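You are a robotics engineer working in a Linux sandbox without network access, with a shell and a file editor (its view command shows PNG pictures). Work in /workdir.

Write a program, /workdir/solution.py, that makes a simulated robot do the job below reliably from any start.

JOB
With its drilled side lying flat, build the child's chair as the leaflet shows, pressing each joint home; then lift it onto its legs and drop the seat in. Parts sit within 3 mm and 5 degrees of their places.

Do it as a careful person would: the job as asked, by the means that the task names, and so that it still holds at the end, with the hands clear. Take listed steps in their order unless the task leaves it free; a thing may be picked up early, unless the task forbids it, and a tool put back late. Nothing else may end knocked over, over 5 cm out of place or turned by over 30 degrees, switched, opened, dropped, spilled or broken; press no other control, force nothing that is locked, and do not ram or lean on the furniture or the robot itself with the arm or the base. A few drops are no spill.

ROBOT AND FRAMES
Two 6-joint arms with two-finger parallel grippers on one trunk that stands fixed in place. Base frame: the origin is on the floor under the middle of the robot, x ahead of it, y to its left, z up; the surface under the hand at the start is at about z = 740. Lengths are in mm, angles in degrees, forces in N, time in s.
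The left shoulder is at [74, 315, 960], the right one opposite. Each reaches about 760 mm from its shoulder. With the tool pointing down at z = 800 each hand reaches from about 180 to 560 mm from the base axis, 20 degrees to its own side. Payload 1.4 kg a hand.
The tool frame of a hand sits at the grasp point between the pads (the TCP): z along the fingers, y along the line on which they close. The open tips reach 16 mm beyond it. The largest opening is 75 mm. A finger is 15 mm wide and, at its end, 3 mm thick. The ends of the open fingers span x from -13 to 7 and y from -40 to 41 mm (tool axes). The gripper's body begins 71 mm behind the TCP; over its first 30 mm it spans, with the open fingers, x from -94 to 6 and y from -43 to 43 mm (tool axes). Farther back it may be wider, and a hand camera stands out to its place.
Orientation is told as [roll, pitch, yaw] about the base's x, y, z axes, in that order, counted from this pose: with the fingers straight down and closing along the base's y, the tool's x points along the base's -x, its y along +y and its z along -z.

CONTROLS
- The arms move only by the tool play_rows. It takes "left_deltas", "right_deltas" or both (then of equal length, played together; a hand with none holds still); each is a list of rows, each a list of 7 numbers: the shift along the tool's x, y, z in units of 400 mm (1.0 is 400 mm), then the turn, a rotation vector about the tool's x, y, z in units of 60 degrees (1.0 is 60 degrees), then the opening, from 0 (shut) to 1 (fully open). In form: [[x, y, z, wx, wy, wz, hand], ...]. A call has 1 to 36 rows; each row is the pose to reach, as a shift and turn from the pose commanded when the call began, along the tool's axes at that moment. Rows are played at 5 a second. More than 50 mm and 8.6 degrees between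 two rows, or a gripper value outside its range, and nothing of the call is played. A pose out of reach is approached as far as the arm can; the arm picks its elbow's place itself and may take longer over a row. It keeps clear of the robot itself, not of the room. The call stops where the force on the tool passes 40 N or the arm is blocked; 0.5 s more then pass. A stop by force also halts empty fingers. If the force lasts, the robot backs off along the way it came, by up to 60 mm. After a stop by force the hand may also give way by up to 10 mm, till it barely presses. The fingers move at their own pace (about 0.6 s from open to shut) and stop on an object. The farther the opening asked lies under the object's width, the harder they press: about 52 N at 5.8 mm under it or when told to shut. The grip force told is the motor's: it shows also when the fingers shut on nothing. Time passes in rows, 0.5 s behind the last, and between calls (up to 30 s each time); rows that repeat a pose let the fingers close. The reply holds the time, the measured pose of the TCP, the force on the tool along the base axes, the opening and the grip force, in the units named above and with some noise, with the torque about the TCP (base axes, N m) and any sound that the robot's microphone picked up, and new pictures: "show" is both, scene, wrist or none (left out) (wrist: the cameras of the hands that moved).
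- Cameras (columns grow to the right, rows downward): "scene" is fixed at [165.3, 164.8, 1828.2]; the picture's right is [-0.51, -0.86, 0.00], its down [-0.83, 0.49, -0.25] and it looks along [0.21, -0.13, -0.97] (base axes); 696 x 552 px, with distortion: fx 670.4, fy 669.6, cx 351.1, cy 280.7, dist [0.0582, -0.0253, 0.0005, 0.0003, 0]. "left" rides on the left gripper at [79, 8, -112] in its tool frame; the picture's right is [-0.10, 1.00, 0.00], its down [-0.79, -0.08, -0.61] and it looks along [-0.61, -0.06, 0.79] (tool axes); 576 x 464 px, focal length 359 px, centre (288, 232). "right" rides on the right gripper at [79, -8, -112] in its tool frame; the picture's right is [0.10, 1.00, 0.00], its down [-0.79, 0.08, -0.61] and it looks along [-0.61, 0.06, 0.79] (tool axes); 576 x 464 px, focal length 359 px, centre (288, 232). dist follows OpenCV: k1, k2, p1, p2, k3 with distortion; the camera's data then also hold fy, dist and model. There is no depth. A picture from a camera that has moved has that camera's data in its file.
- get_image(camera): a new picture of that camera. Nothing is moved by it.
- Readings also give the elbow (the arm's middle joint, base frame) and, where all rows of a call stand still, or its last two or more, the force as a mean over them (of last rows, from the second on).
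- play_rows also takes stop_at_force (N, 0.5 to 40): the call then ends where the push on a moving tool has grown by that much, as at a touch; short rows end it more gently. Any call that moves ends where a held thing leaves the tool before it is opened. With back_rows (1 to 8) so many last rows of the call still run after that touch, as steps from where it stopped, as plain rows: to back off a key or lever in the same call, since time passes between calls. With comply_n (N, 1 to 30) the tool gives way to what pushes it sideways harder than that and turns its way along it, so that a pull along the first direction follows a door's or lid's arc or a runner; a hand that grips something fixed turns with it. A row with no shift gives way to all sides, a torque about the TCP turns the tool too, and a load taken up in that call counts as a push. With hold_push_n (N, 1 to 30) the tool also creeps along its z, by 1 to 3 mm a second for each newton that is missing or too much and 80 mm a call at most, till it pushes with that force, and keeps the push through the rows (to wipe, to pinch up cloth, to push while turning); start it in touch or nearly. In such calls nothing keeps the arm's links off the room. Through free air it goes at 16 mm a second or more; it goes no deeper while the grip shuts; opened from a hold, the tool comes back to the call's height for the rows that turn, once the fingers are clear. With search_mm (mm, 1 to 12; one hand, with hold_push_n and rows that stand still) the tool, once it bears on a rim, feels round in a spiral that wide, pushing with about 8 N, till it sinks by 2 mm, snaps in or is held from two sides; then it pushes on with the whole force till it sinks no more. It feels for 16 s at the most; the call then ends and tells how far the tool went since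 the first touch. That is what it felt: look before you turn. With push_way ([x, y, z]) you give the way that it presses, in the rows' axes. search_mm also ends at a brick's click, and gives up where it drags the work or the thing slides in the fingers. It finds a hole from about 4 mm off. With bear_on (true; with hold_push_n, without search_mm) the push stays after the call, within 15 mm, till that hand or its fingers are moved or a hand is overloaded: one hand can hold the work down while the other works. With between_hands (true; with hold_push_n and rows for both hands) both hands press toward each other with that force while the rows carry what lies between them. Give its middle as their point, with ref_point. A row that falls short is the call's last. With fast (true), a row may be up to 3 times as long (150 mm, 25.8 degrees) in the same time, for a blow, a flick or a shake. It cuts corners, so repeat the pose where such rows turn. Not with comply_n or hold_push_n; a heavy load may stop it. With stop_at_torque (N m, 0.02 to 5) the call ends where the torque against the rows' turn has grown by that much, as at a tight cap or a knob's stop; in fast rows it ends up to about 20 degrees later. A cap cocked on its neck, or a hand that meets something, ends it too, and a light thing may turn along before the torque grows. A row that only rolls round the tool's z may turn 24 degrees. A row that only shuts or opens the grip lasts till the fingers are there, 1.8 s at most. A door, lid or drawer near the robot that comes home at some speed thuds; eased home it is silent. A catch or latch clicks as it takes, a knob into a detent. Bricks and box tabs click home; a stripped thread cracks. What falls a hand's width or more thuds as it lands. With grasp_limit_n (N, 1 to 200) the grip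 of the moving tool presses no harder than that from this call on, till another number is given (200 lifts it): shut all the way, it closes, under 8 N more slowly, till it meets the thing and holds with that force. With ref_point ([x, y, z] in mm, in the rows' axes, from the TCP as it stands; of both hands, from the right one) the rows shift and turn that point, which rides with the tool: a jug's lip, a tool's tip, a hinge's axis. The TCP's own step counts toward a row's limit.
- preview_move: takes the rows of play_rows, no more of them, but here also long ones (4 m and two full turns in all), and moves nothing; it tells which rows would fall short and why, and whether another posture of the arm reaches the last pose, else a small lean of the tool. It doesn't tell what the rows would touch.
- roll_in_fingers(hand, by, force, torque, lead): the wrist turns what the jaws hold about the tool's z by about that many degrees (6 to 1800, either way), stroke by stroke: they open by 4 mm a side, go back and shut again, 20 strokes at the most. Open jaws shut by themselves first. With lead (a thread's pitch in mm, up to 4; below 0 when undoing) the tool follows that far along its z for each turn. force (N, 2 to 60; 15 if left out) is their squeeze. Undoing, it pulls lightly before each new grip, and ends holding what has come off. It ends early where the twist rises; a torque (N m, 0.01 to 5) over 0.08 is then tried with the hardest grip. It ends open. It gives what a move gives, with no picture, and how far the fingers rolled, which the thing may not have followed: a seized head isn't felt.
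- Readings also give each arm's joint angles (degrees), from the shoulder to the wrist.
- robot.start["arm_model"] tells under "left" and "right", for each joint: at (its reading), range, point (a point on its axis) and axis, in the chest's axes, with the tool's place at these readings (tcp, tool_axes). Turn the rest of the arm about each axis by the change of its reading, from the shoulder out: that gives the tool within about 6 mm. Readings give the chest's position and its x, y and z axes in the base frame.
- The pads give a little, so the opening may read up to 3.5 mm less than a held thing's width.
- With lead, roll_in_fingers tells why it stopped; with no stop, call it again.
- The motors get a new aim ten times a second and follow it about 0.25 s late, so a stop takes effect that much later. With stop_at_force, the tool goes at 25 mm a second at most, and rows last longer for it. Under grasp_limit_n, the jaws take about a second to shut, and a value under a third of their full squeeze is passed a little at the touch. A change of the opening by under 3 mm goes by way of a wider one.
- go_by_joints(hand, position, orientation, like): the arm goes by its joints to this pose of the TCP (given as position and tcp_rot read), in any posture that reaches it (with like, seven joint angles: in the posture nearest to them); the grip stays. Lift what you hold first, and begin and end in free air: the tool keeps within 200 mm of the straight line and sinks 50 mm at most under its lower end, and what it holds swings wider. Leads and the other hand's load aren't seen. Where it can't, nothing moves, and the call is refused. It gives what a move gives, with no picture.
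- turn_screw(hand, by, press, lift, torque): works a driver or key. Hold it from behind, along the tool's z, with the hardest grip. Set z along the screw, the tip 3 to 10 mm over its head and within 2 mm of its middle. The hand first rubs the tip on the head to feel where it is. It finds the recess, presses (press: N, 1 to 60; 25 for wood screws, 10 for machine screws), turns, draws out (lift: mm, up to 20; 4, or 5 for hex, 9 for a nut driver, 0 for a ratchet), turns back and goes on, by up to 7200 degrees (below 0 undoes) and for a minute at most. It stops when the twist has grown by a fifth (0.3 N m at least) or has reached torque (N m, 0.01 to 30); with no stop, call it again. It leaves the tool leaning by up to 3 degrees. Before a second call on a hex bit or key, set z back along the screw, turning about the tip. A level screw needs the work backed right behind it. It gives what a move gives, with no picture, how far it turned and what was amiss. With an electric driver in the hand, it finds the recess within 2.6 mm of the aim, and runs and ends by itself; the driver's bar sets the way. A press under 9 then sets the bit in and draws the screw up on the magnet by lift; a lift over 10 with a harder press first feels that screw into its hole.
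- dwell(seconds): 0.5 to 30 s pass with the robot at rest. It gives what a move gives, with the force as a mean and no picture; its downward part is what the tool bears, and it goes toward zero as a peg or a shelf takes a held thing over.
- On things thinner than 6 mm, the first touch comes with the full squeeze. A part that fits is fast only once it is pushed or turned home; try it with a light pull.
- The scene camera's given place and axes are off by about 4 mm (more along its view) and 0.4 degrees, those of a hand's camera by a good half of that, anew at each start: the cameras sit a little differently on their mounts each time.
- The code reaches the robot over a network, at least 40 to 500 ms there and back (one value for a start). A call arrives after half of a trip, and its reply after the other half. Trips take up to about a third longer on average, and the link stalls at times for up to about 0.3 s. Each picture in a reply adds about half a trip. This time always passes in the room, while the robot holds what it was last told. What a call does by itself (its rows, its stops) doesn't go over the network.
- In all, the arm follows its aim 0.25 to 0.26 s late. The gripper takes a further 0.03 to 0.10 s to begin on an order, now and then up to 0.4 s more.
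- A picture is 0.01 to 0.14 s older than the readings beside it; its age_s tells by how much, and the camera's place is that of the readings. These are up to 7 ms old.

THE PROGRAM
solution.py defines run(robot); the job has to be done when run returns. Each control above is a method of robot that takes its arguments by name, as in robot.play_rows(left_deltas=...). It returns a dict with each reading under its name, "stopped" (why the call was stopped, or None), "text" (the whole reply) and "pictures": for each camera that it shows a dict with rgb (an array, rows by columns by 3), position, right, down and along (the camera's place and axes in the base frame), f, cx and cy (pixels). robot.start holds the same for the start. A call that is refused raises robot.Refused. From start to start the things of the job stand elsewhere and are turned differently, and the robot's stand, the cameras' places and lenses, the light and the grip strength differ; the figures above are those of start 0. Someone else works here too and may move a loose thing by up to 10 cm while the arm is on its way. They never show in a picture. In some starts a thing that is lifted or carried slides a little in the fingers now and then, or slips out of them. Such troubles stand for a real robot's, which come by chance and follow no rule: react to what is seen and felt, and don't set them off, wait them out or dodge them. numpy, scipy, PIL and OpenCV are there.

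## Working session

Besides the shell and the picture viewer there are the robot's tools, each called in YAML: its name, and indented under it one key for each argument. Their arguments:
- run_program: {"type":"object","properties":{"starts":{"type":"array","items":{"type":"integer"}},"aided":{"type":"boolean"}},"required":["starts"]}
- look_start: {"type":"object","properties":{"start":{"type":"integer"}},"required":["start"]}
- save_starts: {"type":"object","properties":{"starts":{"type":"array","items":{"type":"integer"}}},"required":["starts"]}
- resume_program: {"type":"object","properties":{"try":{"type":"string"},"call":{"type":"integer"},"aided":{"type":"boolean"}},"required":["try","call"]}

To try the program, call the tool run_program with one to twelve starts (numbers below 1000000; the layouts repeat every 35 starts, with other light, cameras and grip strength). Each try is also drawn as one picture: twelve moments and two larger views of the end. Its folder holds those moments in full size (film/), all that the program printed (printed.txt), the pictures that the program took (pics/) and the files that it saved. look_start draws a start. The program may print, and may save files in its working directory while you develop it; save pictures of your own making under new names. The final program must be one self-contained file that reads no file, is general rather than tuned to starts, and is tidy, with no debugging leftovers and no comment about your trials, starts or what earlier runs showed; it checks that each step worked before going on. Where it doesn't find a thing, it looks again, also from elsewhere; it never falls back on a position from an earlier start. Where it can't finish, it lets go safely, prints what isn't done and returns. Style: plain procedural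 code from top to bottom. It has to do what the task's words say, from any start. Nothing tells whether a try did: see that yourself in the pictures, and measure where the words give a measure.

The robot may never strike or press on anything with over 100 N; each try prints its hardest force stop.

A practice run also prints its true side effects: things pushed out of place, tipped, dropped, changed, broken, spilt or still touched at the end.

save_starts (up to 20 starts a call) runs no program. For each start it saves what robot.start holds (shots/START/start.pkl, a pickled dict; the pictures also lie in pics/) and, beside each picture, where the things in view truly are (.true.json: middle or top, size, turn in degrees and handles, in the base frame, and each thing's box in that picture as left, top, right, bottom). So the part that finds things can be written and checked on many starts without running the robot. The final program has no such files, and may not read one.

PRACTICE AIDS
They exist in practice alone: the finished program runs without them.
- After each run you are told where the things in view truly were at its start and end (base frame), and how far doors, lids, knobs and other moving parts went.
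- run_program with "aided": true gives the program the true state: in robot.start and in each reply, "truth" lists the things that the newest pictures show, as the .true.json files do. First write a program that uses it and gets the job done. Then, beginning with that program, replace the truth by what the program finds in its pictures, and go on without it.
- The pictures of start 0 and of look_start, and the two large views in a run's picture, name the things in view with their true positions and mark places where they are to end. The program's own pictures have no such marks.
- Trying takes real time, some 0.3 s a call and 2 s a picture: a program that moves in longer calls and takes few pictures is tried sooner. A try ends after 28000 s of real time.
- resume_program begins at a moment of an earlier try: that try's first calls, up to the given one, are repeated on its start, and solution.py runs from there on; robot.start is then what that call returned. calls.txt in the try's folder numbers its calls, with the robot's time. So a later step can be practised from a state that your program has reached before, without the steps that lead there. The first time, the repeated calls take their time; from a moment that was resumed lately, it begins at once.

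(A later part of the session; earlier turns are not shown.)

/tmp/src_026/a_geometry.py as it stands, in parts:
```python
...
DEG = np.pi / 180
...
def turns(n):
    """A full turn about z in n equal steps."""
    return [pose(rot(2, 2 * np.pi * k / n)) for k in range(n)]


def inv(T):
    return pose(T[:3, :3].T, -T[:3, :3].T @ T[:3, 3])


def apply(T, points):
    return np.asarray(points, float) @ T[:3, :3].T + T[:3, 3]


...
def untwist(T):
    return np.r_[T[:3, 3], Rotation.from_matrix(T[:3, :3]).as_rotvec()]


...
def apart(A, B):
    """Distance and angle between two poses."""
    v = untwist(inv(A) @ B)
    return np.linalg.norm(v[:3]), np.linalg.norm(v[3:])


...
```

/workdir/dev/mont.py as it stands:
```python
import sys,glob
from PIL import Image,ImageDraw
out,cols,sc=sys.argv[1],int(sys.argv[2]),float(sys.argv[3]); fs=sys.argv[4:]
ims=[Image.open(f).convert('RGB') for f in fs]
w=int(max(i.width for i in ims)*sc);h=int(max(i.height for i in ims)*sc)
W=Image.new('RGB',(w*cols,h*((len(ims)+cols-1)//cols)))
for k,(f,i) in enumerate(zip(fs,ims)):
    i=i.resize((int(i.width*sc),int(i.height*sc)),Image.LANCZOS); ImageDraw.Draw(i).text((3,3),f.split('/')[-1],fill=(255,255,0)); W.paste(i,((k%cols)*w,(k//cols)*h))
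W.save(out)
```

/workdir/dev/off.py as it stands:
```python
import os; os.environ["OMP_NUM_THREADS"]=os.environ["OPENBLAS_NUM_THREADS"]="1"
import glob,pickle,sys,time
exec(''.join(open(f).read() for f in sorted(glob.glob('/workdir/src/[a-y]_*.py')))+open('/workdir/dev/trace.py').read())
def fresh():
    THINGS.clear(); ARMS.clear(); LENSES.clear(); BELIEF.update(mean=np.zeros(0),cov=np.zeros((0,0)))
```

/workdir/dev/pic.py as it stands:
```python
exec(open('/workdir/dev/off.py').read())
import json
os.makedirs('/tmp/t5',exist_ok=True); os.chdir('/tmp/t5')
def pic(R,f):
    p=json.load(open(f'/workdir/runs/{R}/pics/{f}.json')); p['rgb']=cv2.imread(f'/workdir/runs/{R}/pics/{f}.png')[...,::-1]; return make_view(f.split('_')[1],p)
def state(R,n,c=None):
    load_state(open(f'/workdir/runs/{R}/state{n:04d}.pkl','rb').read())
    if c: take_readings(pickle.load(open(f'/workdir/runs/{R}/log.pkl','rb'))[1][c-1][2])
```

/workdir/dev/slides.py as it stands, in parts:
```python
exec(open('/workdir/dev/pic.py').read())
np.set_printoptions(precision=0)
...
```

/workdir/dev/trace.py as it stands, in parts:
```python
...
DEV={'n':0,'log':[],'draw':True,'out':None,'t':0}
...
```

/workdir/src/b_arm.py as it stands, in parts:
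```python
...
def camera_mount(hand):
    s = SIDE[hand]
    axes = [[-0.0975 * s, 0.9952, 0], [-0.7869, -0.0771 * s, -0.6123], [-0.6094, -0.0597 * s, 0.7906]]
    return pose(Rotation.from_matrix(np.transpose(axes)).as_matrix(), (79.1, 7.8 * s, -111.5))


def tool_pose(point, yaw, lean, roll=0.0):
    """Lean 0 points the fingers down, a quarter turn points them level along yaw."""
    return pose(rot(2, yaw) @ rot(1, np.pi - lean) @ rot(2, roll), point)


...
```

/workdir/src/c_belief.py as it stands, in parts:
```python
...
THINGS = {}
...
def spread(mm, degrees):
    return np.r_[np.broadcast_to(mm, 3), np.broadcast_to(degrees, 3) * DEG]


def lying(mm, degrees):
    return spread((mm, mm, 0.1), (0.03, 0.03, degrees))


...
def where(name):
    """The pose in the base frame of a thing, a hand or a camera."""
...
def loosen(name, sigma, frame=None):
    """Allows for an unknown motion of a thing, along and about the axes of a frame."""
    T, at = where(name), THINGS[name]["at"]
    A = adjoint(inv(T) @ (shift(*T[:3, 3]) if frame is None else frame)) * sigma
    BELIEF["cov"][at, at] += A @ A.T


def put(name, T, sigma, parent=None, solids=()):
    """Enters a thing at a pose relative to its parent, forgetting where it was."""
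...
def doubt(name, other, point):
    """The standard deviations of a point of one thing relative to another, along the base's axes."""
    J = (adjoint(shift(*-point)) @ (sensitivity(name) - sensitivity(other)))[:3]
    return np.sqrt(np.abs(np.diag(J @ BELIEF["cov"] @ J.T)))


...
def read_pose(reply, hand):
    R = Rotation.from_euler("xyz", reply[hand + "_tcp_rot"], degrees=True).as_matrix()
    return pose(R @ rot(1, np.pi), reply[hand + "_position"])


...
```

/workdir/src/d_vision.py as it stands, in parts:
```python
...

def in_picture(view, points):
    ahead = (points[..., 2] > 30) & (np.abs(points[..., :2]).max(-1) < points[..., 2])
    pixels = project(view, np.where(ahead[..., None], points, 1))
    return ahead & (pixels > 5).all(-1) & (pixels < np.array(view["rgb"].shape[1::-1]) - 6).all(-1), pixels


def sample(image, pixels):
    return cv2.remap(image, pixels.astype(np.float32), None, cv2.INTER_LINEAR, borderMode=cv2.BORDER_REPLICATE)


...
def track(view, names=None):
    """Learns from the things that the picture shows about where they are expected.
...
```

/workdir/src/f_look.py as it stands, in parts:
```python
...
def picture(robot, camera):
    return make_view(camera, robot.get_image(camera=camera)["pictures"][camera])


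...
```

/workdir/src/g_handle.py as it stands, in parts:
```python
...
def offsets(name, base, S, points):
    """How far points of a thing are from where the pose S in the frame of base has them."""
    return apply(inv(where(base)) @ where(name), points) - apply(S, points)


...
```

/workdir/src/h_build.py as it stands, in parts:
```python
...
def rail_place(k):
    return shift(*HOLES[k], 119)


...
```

```bash
cd /workdir; grep -v cand runs/027_start94/notes.txt | grep -E "c(14[0-9]|1[5-9][0-9]|2[01][0-9])\]" | cut -c1-220 | head -110
```

```text
[518s c140] ease right [0.13 0.12 0.06] [-0.14 -0.04  0.02 -0.03 -0.18  0.05] bias [ 0.04  0.01  0.04 -0.09  0.11  0.  ] F [-1.6  0.6 -0.2]
[521s c141] ease right [ 0.3  -0.55  0.8 ] [-0.11 -0.05 -0.14  0.17 -0.01 -0.21] bias [ 0.04  0.01  0.04 -0.09  0.11  0.  ] F [ 0.5  1.1 -0.9]
[521s c141] down [-0.79  0.74 -0.22 -0.18  0.02  0.01] |rail 0 T[300, -503, 759] y-83 t90 d[ 5.4  2.  -0.2]
[525s c143]   view 77 right 3 
[525s c143] plan rail 0 right 1.39 17 [ 0.71  0.   -0.71] [-2.  0.  0.] [  68.   47.   82.   39.   42. -109.] [-53.  25. 143. -12. -38. -49.]
[532s c144]   view 78 right 5 
[534s c145] ease right [-0.39 -0.4   0.2 ] [ 0.   -0.05 -0.02  0.1   0.06  0.12] bias [-0.02  0.    0.06 -0.13  0.02 -0.01] F [0.1 1.1 0.6]
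[534s c145]   view 79 right 5 rail 4:0.57 dowel 0:0.67
[534s c145] doubt [0.45 0.14 0.19]
[538s c146] ease right [-0.59 -0.19  0.21] [ 0.01 -0.1   0.05  0.12  0.05  0.13] bias [-0.02  0.02  0.05 -0.15  0.01 -0.03] F [ 0.3  0.3 -0.1]
[539s c147] grasped rail 0 17.4 |rail 0 T[300, -503, 758] y-83 t90 d[5.1 2.4 0. ]
[542s c148]   view 80 right 4 rail 0:0.76 dowel 0:0.68
[542s c148] lifted |rail 0 T[300, -502, 805] y-83 t90 d[ 4.9 -1.4  0.6] [ 304.14 -499.82  807.47] [ 0.4  0.3 -2.6] (array([ 1.52, -0.13,  1.61]), np.float64(0.769824))
[554s c150]   view 81 right 9 rail 0:0.97
[561s c151]   view 82 left 11 tray:0.62 rail 0:0.33
[561s c151] SLID rail 0
[561s c151]   view 83 left 11 tray:0.62 rail 5:0.69 rail 0:0.93
[565s c152] ease right [-0.06  0.37  0.35] [ 0.09 -0.03 -0.01 -0.04 -0.06  0.14] bias [-0.05  0.03  0.05 -0.13  0.04 -0.09] F [ 1.2  5.2 -1.4]
[565s c152]   view 84 right 8 rail 0:0.82
[565s c153]   view 85 left 11 tray:0.62 rail 5:0.44 rail 0:0.93 dowel 1:0.67
[565s c153] look [-0.56  0.98  0.14] [0.38 0.66 0.44] |rail 0 T[374, 103, 897] y81 t2 d[-2.4  7.7  2.1] |lower T[388, 7, 749] y-98 t0 d[-0.4  4.8 -0. ]
[568s c154] ease right [1.32 0.82 0.83] [-0.04  0.02 -0.12 -0.29  0.02 -0.24] bias [-0.04  0.02  0.1  -0.    0.03  0.01] F [ 3.8  9.1 -1.4]
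[568s c154]   view 86 right 7 upper:0.69 rail 0:0.85
[568s c155]   view 87 left 11 tray:0.62 rail 5:0.38 rail 0:0.93
[568s c155] look [1.39 0.87 0.55] [0.32 0.56 0.37] |rail 0 T[375, 103, 897] y81 t2 d[-2.1  8.   2.5] |lower T[388, 7, 749] y-98 t0 d[-0.4  4.8 -0. ]
[572s c156] ease right [ 0.6  -0.28 -0.61] [ 0.01  0.11 -0.01 -0.07 -0.01  0.13] bias [-0.04 -0.02  0.11  0.03  0.04 -0.04] F [0.9 2.6 0.1]
[572s c156]   view 88 right 7 rail 0:0.83
[572s c157]   view 89 left 11 tray:0.56 rail 5:0.31 rail 0:0.90
[572s c157] look [-0.04  0.63 -0.41] [0.28 0.51 0.37] |rail 0 T[374, 103, 897] y80 t2 d[-2.4  7.9  1.5] |lower T[388, 7, 749] y-98 t0 d[-0.4  4.8 -0.1]
[575s c158] ease right [ 3.16  1.62 11.43] [-0.06 -0.59 -0.8   0.32  1.09  0.07] bias [-0.04 -0.02  0.11  0.03  0.04 -0.04] F [-0.5  0.6  2.1]
[575s c158] entered [ 5.43  3.58 20.53] |rail 0 T[377, 105, 894] y80 t2 d[-2.3  7.1  1.4]
[575s c158] STIR
[586s c160] ease right [ 3.51  1.57 11.72] [ 0.03 -0.47 -0.85  0.23  1.52  0.13] bias [-0.04 -0.02  0.11  0.03  0.04 -0.04] F [1.  3.3 2. ]
[586s c160] entered [ 6.56  3.45 20.84] |rail 0 T[376, 105, 894] y80 t3 d[-0.9  7.1  1.7]
[586s c160] AGAIN rail 0
[592s c162]   view 90 left 11 rail 0:0.88 rail 2:0.25 rail 3:0.22
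[595s c163] ease right [ 1.01 -0.33 -0.11] [-0.09  0.43 -0.71  0.7   0.14  0.37] bias [-0.   -0.21  0.41 -0.27 -0.02 -0.2 ] F [ 0.   1.5 -1.3]
[595s c163]   view 91 right 7 upper:0.64 rail 0:0.87
[595s c164]   view 92 left 11 rail 0:0.88 rail 2:0.25 rail 3:0.22
[595s c164] look [ 1.28 -0.9  -0.69] [0.36 0.56 0.31] |rail 0 T[375, 103, 898] y79 t2 d[-2.2  7.2  0.2] |lower T[388, 7, 749] y-98 t0 d[-0.3  4.8 -0.1]
[599s c165] ease right [-0.68 -1.   -0.86] [ 0.1  -0.15  0.42 -0.1  -0.11 -0.02] bias [-0.05 -0.14  0.23 -0.23  0.02 -0.19] F [ 0.3  4.1 -0.7]
[599s c165]   view 93 right 7 upper:0.64 rail 0:0.87
[599s c166]   view 94 left 11 rail 0:0.90 rail 2:0.25 rail 3:0.22
[599s c166] look [-1.13 -1.49 -0.98] [0.29 0.45 0.27] |rail 0 T[373, 103, 898] y79 t2 d[-2.2  6.5 -0.1] |lower T[388, 7, 749] y-98 t0 d[-0.3  4.8 -0.1]
[602s c167] ease right [-0.76  0.61  0.35] [ 0.2  -0.08  0.1  -0.11  0.01  0.02] bias [-0.13 -0.11  0.19 -0.18  0.02 -0.2 ] F [-1.5 -4.4  0.5]
[602s c167]   view 95 right 7 upper:0.65 rail 0:0.86
[602s c168]   view 96 left 11 rail 0:0.85 rail 2:0.25 rail 3:0.20
[602s c168] look [ 0.07 -0.1   0.66] [0.25 0.4  0.26] |rail 0 T[374, 103, 900] y78 t2 d[-2.4  7.4 -0.5] |lower T[388, 7, 749] y-98 t0 d[-0.3  4.8 -0.1]
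[606s c169] ease right [2.43 0.66 9.94] [-0.02 -0.72 -0.15 -0.14  1.23 -0.01] bias [-0.13 -0.11  0.19 -0.18  0.02 -0.2 ] F [0.1 1.8 0.6]
[606s c169] entered [ 5.06  2.3  19.02] |rail 0 T[376, 105, 894] y78 t2 d[-1.9  6.2 -0.2]
[606s c169] STIR
[616s c171] ease right [ 3.1   1.42 10.03] [-0.05 -0.48 -0.49 -0.16  1.39  0.12] bias [-0.13 -0.11  0.19 -0.18  0.02 -0.2 ] F [-0.6  1.2  1.2]
[616s c171] entered [ 6.02  3.44 19.14] |rail 0 T[377, 106, 894] y78 t3 d[-2.2  5.9 -0.1]
[616s c171] AGAIN rail 0
[622s c173]   view 97 left 12 tray:0.66 rail 0:0.80
[624s c174] ease right [ 0.84 -1.11 -0.1 ] [-0.19 -0.02  0.17 -0.09  0.16  0.02] bias [-0.05 -0.1   0.12 -0.15 -0.05 -0.21] F [-2.3 -3.6 -0.5]
[624s c174]   view 98 right 7 rail 0:0.89
[624s c175]   view 99 left 12 tray:0.62 rail 0:0.78
[624s c175] look [ 1.96 -1.83 -0.07] [0.43 0.57 0.43] |rail 0 T[376, 102, 899] y78 t2 d[-3.   6.8 -0.2] |lower T[388, 7, 749] y-98 t0 d[-0.5  4.7 -0.1]
[628s c176] ease right [ 0.53 -0.35 -1.26] [-0.03  0.08  0.16 -0.24 -0.01 -0.1 ] bias [-0.04 -0.13  0.05 -0.04 -0.04 -0.16] F [-1.2  0.3 -1.1]
[628s c176]   view 100 right 7 upper:0.70 rail 0:0.83
[628s c177]   view 101 left 12 tray:0.66 rail 0:0.85
[628s c177] look [-0.45  0.43 -1.29] [0.34 0.47 0.35] |rail 0 T[374, 105, 897] y79 t2 d[-2.7  6.1  0.6] |lower T[388, 7, 749] y-98 t0 d[-0.5  4.7 -0.1]
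[632s c178] ease right [ 2.2   0.33 10.12] [-0.08 -0.9  -0.08 -0.05  0.88 -0.06] bias [-0.04 -0.13  0.05 -0.04 -0.04 -0.16] F [-1.2  0.1  0.8]
[632s c178] entered [ 4.24  2.02 19.19] |rail 0 T[375, 105, 894] y78 t2 d[-1.2  5.9  0. ]
[632s c178] STIR
[642s c180] ease right [ 2.45  1.59 10.28] [ 0.03 -0.6  -0.54  0.07  1.08  0.03] bias [-0.04 -0.13  0.05 -0.04 -0.04 -0.16] F [0.4 3.4 1.1]
[642s c180] entered [ 4.75  3.42 19.36] |rail 0 T[376, 105, 894] y78 t2 d[-1.9  7.1  0.2]
[642s c180] AGAIN rail 0
[646s c182]   view 102 left 12 tray:0.65 rail 4:0.56 rail 5:0.28 rail 0:0.93
[649s c183] ease right [0.41 0.88 1.09] [-0.06 -0.1  -0.09 -0.12 -0.12 -0.16] bias [-0.02 -0.09  0.09  0.01  0.01 -0.1 ] F [ 0.2  2.  -1.1]
[649s c183]   view 103 right 7 rail 0:0.82
[649s c184]   view 104 left 12 tray:0.61 rail 4:0.44 rail 5:0.33 rail 0:1.00
[649s c184] look [0.52 0.89 0.99] [0.39 0.58 0.46] |rail 0 T[375, 104, 898] y78 t2 d[-2.5  7.1  1.8] |lower T[388, 7, 749] y-98 t0 d[-0.3  4.8 -0.1]
[653s c185] ease right [ 0.59 -0.41  0.27] [-0.05 -0.15  0.35 -0.38  0.13 -0.22] bias [ 0.01 -0.02 -0.06  0.17 -0.05 -0.  ] F [ 0.6  2.5 -0.6]
[653s c185]   view 105 right 7 upper:0.69 rail 0:0.82
[653s c186]   view 106 left 12 tray:0.65 rail 4:0.33 rail 5:0.50 rail 0:0.96 dowel 1:0.68
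[653s c186] look [-0.02  0.35  0.36] [0.32 0.48 0.39] |rail 0 T[373, 105, 897] y79 t2 d[-1.6  5.9  2.2] |lower T[388, 7, 749] y-98 t0 d[-0.3  4.8 -0.2]
[657s c187] ease right [ 2.42  1.32 11.69] [ 0.13 -0.65 -0.47  0.02  1.54  0.39] bias [ 0.01 -0.02 -0.06  0.17 -0.05 -0.  ] F [-1.7 -5.9  1.8]
[657s c187] entered [ 5.63  3.46 20.82] |rail 0 T[376, 106, 894] y78 t2 d[-2.   5.8  1.5]
[657s c187] STIR
[668s c189] ease right [ 3.33  1.67 12.18] [-0.05 -0.74 -0.46 -0.15  1.45 -0.14] bias [ 0.01 -0.02 -0.06  0.17 -0.05 -0.  ] F [0.7 3.1 2.3]
[668s c189] entered [ 6.33  3.66 21.3 ] |rail 0 T[377, 106, 894] y78 t2 d[-2.1  6.2  2. ]
[668s c189] SETBACK fit_rail (0,) rail 0 does not go home
[668s c189] CHECKPOINT setback
[688s c193]   view 107 right 4 rail 0:0.90 dowel 0:0.50
[688s c193] hover [-40.55   1.62  -1.06   0.14  -0.74  -0.55] |rail 0 T[304, -503, 798] y-82 t89 d[2.4 0.9 0.6]
[692s c194] ease right [ 0.23  1.53 -0.07] [ 0.07 -0.    0.06  0.08 -0.13  0.23] bias [-0.03 -0.02 -0.08  0.13  0.01 -0.1 ] F [0.7 0.7 0. ]
[694s c195] ease right [ 0.85 -1.2   0.82] [-0.04 -0.04 -0.32  0.31  0.03  0.03] bias [-0.03 -0.02 -0.08  0.13  0.01 -0.1 ] F [ 1.3 -2.7 -1.1]
[694s c195] down [-0.82  1.3  -0.68  0.02 -0.    0.06] |rail 0 T[304, -502, 758] y-81 t90 d[2.  0.2 0.9]
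[698s c197]   view 108 right 6 rail 4:0.50
[701s c198] REVIEW []
[705s c200]   view 109 scene 22 rail 1:0.66
[705s c200] plan rail 0 right 0.84 17 [ 0.91  0.   -0.42] [-2.  0. 90.] [65. 36. 77. 38. 59. 57.] [-77.  26. 144.  10. -25.  97.]
[713s c201]   view 110 right 2 
[716s c202] ease right [-0.07 -0.21 -1.67] [ 0.05  0.55 -0.21 -0.03  0.03  0.01] bias [-0.01 -0.15  0.06  0.01 -0.01 -0.  ] F [-0.6 -1.2 -0.3]
[716s c202]   view 111 right 2 
[716s c202] doubt [0.19 0.13 0.38]
[719s c203] ease right [-0.43 -0.37 -0.73] [-0.1   0.29 -0.19  0.07 -0.09 -0.14] bias [-0.   -0.19  0.09  0.    0.01  0.02] F [ 0.  -0.9 -1.5]
[721s c204] grasped rail 0 17.4 |rail 0 T[304, -501, 758] y-82 t90 d[4.  1.5 0.1]
[723s c205]   view 112 right 2 rail 0:0.97
[723s c205] lifted |rail 0 T[303, -500, 806] y-81 t90 d[ 4.8  1.9 -0.3] [ 218.75 -512.05  807.08] [-0.2  0.1 -2.3] (array([81.21, -0.14, 39.39]), np.float64(0.769824))
[737s c207]   view 113 right 1 rail 0:0.94
[742s c208]   view 114 left 17 rail 0:0.78
[746s c209] ease right [ 0.07 -0.22  1.53] [-0.01 -0.3   0.17 -0.05  0.    0.12] bias [ 0.   -0.07  0.02  0.02  0.   -0.03] F [ 0.6 -0.7 -1.4]
[746s c209]   view 115 right 1 rail 0:0.82
[746s c210]   view 116 left 17 rail 0:0.97
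[746s c210] look [-0.13  0.32  1.67] [0.81 0.75 0.54] |rail 0 T[370, 109, 905] y84 t1 d[ 1.8  1.4 -4.6] |lower T[388, 7, 749] y-98 t0 d[-0.5  4.8 -0.1]
[749s c211] ease right [1.63 1.01 5.5 ] [ 0.05 -0.24 -0.32 -0.39  0.59 -0.34] bias [ 0.   -0.07  0.02  0.02  0.   -0.03] F [0.8 1.5 0.5]
[749s c211] entered [ 4.19  3.21 14.57] |rail 0 T[373, 110, 894] y83 t1 d[ 1.7  2.4 -4.7]
```

```bash
cd /workdir; R=runs/027_start94; python3 dev/mont.py v/m.png 3 0.62 $R/v080*.jpg $R/v084*.jpg $R/v085*.jpg $R/v092*.jpg $R/v099*.jpg $R/v104*.jpg
```

```text
(no output)
```

View /workdir/v/m.png

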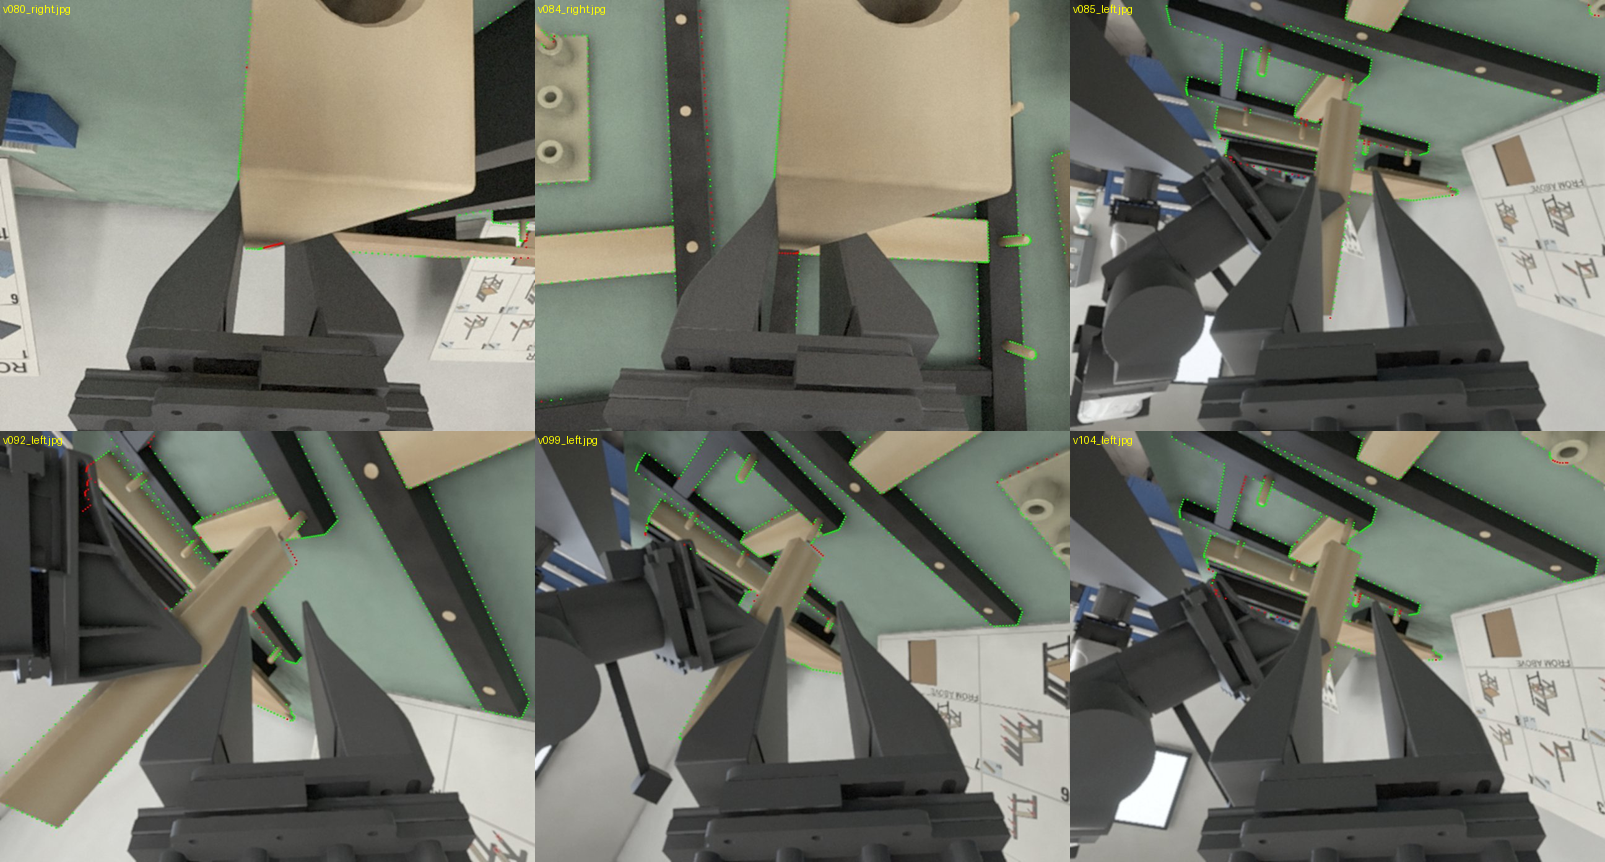

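```bash
cd /workdir; cat > /tmp/q.py <<'F'
exec(open('/workdir/dev/pic.py').read())
R='027_start94'; DEV['draw']=False
log=pickle.load(open(f'/workdir/runs/{R}/log.pkl','rb'))[1]
def picfor(c,h):
    # pictures are numbered by reply
    n=0
    for k,kw,r in log[:c]:
        if k=='get_image' or kw.get('show','none')!='none': n+=1
    return n
import glob
def find(c,h):
    cc=c
    while h+'_tcp_rot' not in log[cc-1][2]: cc-=1
    p=(read_pose(log[cc-1][2],h)@camera_mount(h))[:3,3]
    fs=[f for f in sorted(glob.glob(f'/workdir/runs/{R}/pics/*_{h}.json')) if np.linalg.norm(json.load(open(f))['position']-p)<.4]
    return [os.path.basename(f)[:-5] for f in fs]
print(find(156,'right'),find(157,'left'),find(167,'right'),find(168,'left'),find(185,'right'),find(186,'left'))
src=open('/workdir/src/d_vision.py').read(); fn=src[src.index('def in_picture'):src.index('def sample')]
for near in (30,60,80):
  exec(fn.replace('> 30',f'> {near}'))
  for c in (156,167,185):
    state(R,189,c); a=find(c,'right')[0]; b=next(x for x in find(c+1,'left') if x[:3]>a[:3])
    G=tool_pose((-2,0,0),0,45*DEG,0); T=THINGS['rail 0']['T']
    G=min((S@tool_pose((-2,0,0),0,45*DEG,r) for S in turns(2) for r in (0,np.pi)),key=lambda G:apart(inv(G),T)[1])
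    before=untwist(T@G)/spread(1,1)
    put('rail 0',inv(G),np.zeros(6),'right'); loosen('rail 0',spread((2.5,1.2,2.5),(1.5,2,1.5)),where('right')); loosen('lower',lying(3,1))
    for _ in range(2): s=[track(pic(R,f)).get('rail 0') for f in (a,b)]
    print(near,c,np.round(s,2),'tip',offsets('rail 0','lower',rail_place(0),[(0,0,-110)])[0],'in hand',untwist(THINGS['rail 0']['T']@G)/spread(1,1),'was',before,doubt('rail 0','lower',apply(where('rail 0'),(0,0,-110))))
F
python3 /tmp/q.py
```

```text
[] [] [] [] ['187_right'] []Traceback (most recent call last):
  File "/tmp/q.py", line 22, in <module>
    state(R,189,c); a=find(c,'right')[0]; b=next(x for x in find(c+1,'left') if x[:3]>a[:3])
                      ~~~~~~~~~~~~~~~^^^
IndexError: list index out of range
```

```bash
cd /workdir; sed -i 's/-p)<.4\]/-p)<.9]/' /tmp/q.py; python3 - <<'F'
import json,glob,pickle
log=pickle.load(open(f'/workdir/runs/027_start94/log.pkl','rb'))[1]
n=0
for c,(k,kw,r) in enumerate(log[:190],1):
    if c>180: print(c,k,kw.get('show'),kw.get('camera'))
F
ls runs/027_start94/pics | grep png | sed -n 95,135p | tr '\n' ' '
```

```text
181 play_rows none None
182 play_rows wrist None
183 play_rows wrist None
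184 get_image None left
185 play_rows wrist None
186 get_image None left
187 play_rows none None
188 play_rows none None
189 play_rows none None
190 play_rows none None
180_right.png 182_left.png 183_right.png 184_left.png 185_right.png 186_left.png 187_right.png 188_left.png 194_left.png 195_right.png 196_left.png 197_right.png 198_left.png 199_right.png 200_left.png 206_left.png 207_right.png 208_left.png 209_right.png 210_left.png 215_left.png 216_right.png 218_left.png 219_right.png 220_left.png 227_right.png 232_right.png 233_right.png 235_scene.png 236_right.png 237_right.png 240_right.png 242_right.png 243_left.png 245_right.png 246_left.png 251_left.png 252_right.png 253_left.png 260_right.png 264_right.png 
```

```bash
cd /workdir; ls runs/027_start94/pics | grep png | sed -n 86,95p | tr '\n' ' '; python3 - <<'F'
s=open('/tmp/q.py').read()
s=s.replace("for c in (156,167,185):","for c,n in ((156,174),(167,187),(185,209)):").replace("a=find(c,'right')[0]; b=next(x for x in find(c+1,'left') if x[:3]>a[:3])","a=f'{n}_right'; b=f'{n+1}_left'")
open('/tmp/q.py','w').write(s)
F
python3 /tmp/q.py
```

```text
161_right.png 162_right.png 164_right.png 167_right.png 168_right.png 172_right.png 174_right.png 175_right.png 178_right.png 180_right.png ['183_right'] [] [] ['194_left', '196_left', '198_left', '200_left'] ['183_right', '187_right'] []Traceback (most recent call last):
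  File "/tmp/q.py", line 27, in <module>
    for _ in range(2): s=[track(pic(R,f)).get('rail 0') for f in (a,b)]
                                ~~~^^^^^
  File "<string>", line 5, in pic
FileNotFoundError: [Errno 2] No such file or directory: '/workdir/runs/027_start94/pics/175_left.json'
```

```bash
cd /workdir; sed -i 's/((156,174),(167,187),(185,209))/((156,187),(167,199),(185,219))/' /tmp/q.py; python3 /tmp/q.py
```

```text
['183_right'] [] [] ['194_left', '196_left', '198_left', '200_left'] ['183_right', '187_right'] []
30 156 [0.97 0.61] tip [ 2.07  0.24 31.49] in hand [ 1.55 -2.64 -2.23  2.99 -0.17 -0.51] was [ 0.8  -1.53 -2.53  3.84 -0.69 -1.64] [0.26 0.5  0.4 ]
30 167 [0.92 0.47] tip [ 2.94  0.18 31.73] in hand [-0.21 -2.71 -0.35  2.17 -0.16  0.12] was [ 0.8  -1.53 -2.53  3.84 -0.69 -1.64] [0.31 0.53 2.52]
30 185 [0.86 0.92] tip [ 1.56 -4.13 29.38] in hand [-0.12 -0.03 -0.37 -0.08 -0.19  0.22] was [ 0.8  -1.53 -2.53  3.84 -0.69 -1.64] [0.21 0.93 0.54]
60 156 [0.9  0.95] tip [ 2.22 -5.67 29.04] in hand [-0.27  0.12 -0.47 -0.05 -0.07  0.34] was [ 0.8  -1.53 -2.53  3.84 -0.69 -1.64] [0.22 0.96 0.47]
60 167 [0.2  0.99] tip [ 2.6  -4.96 32.74] in hand [ 0.83  1.01 -0.54  0.83 -0.47  0.41] was [ 0.8  -1.53 -2.53  3.84 -0.69 -1.64] [0.22 0.62 0.38]
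60 185 [0.91 0.92] tip [ 1.58 -3.92 29.45] in hand [-0.22 -0.11 -0.58 -0.05 -0.07  0.29] was [ 0.8  -1.53 -2.53  3.84 -0.69 -1.64] [0.24 1.05 0.56]
80 156 [0.9  0.95] tip [ 2.22 -5.68 29.04] in hand [-0.27  0.12 -0.47 -0.06 -0.07  0.34] was [ 0.8  -1.53 -2.53  3.84 -0.69 -1.64] [0.22 0.96 0.47]
80 167 [0.26 0.99] tip [ 2.6  -4.96 32.74] in hand [ 0.83  1.01 -0.54  0.83 -0.47  0.41] was [ 0.8  -1.53 -2.53  3.84 -0.69 -1.64] [0.22 0.62 0.38]
80 185 [0.91 0.92] tip [ 1.58 -3.92 29.45] in hand [-0.22 -0.11 -0.58 -0.05 -0.07  0.29] was [ 0.8  -1.53 -2.53  3.84 -0.69 -1.64] [0.24 1.05 0.56]
```

```bash
cd /workdir; python3 - <<'F'
import re,glob,numpy as np,collections
D=collections.defaultdict(list)
for f in glob.glob('runs/02[67]_*/notes.txt'):
    for l in open(f):
        m=re.search(r'\] look \[[^\]]*\] \[([^\]]*)\] \|(\S+)',l)
        if m: D[m[2]].append(max(map(float,m[1].split()[:2])))
for k,v in D.items(): print(k,len(v),np.percentile(v,[50,90,99]).round(2),np.sort(v)[-5:])
F
```

```text
dowel 524 [0.91 1.54 2.01] [2.03 2.37 3.76 4.82 6.16]
rail 159 [0.42 0.72 1.96] [1.31 1.35 1.46 2.64 2.76]
- 116 [0.33 0.8  2.83] [2.47 2.59 2.79 2.84 3.48]
seat 62 [ 0.52  0.66 16.72] [ 0.84  0.9   1.14  1.17 41.03]
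upper 14 [0.29 0.32 0.34] [0.3  0.31 0.31 0.32 0.34]
```

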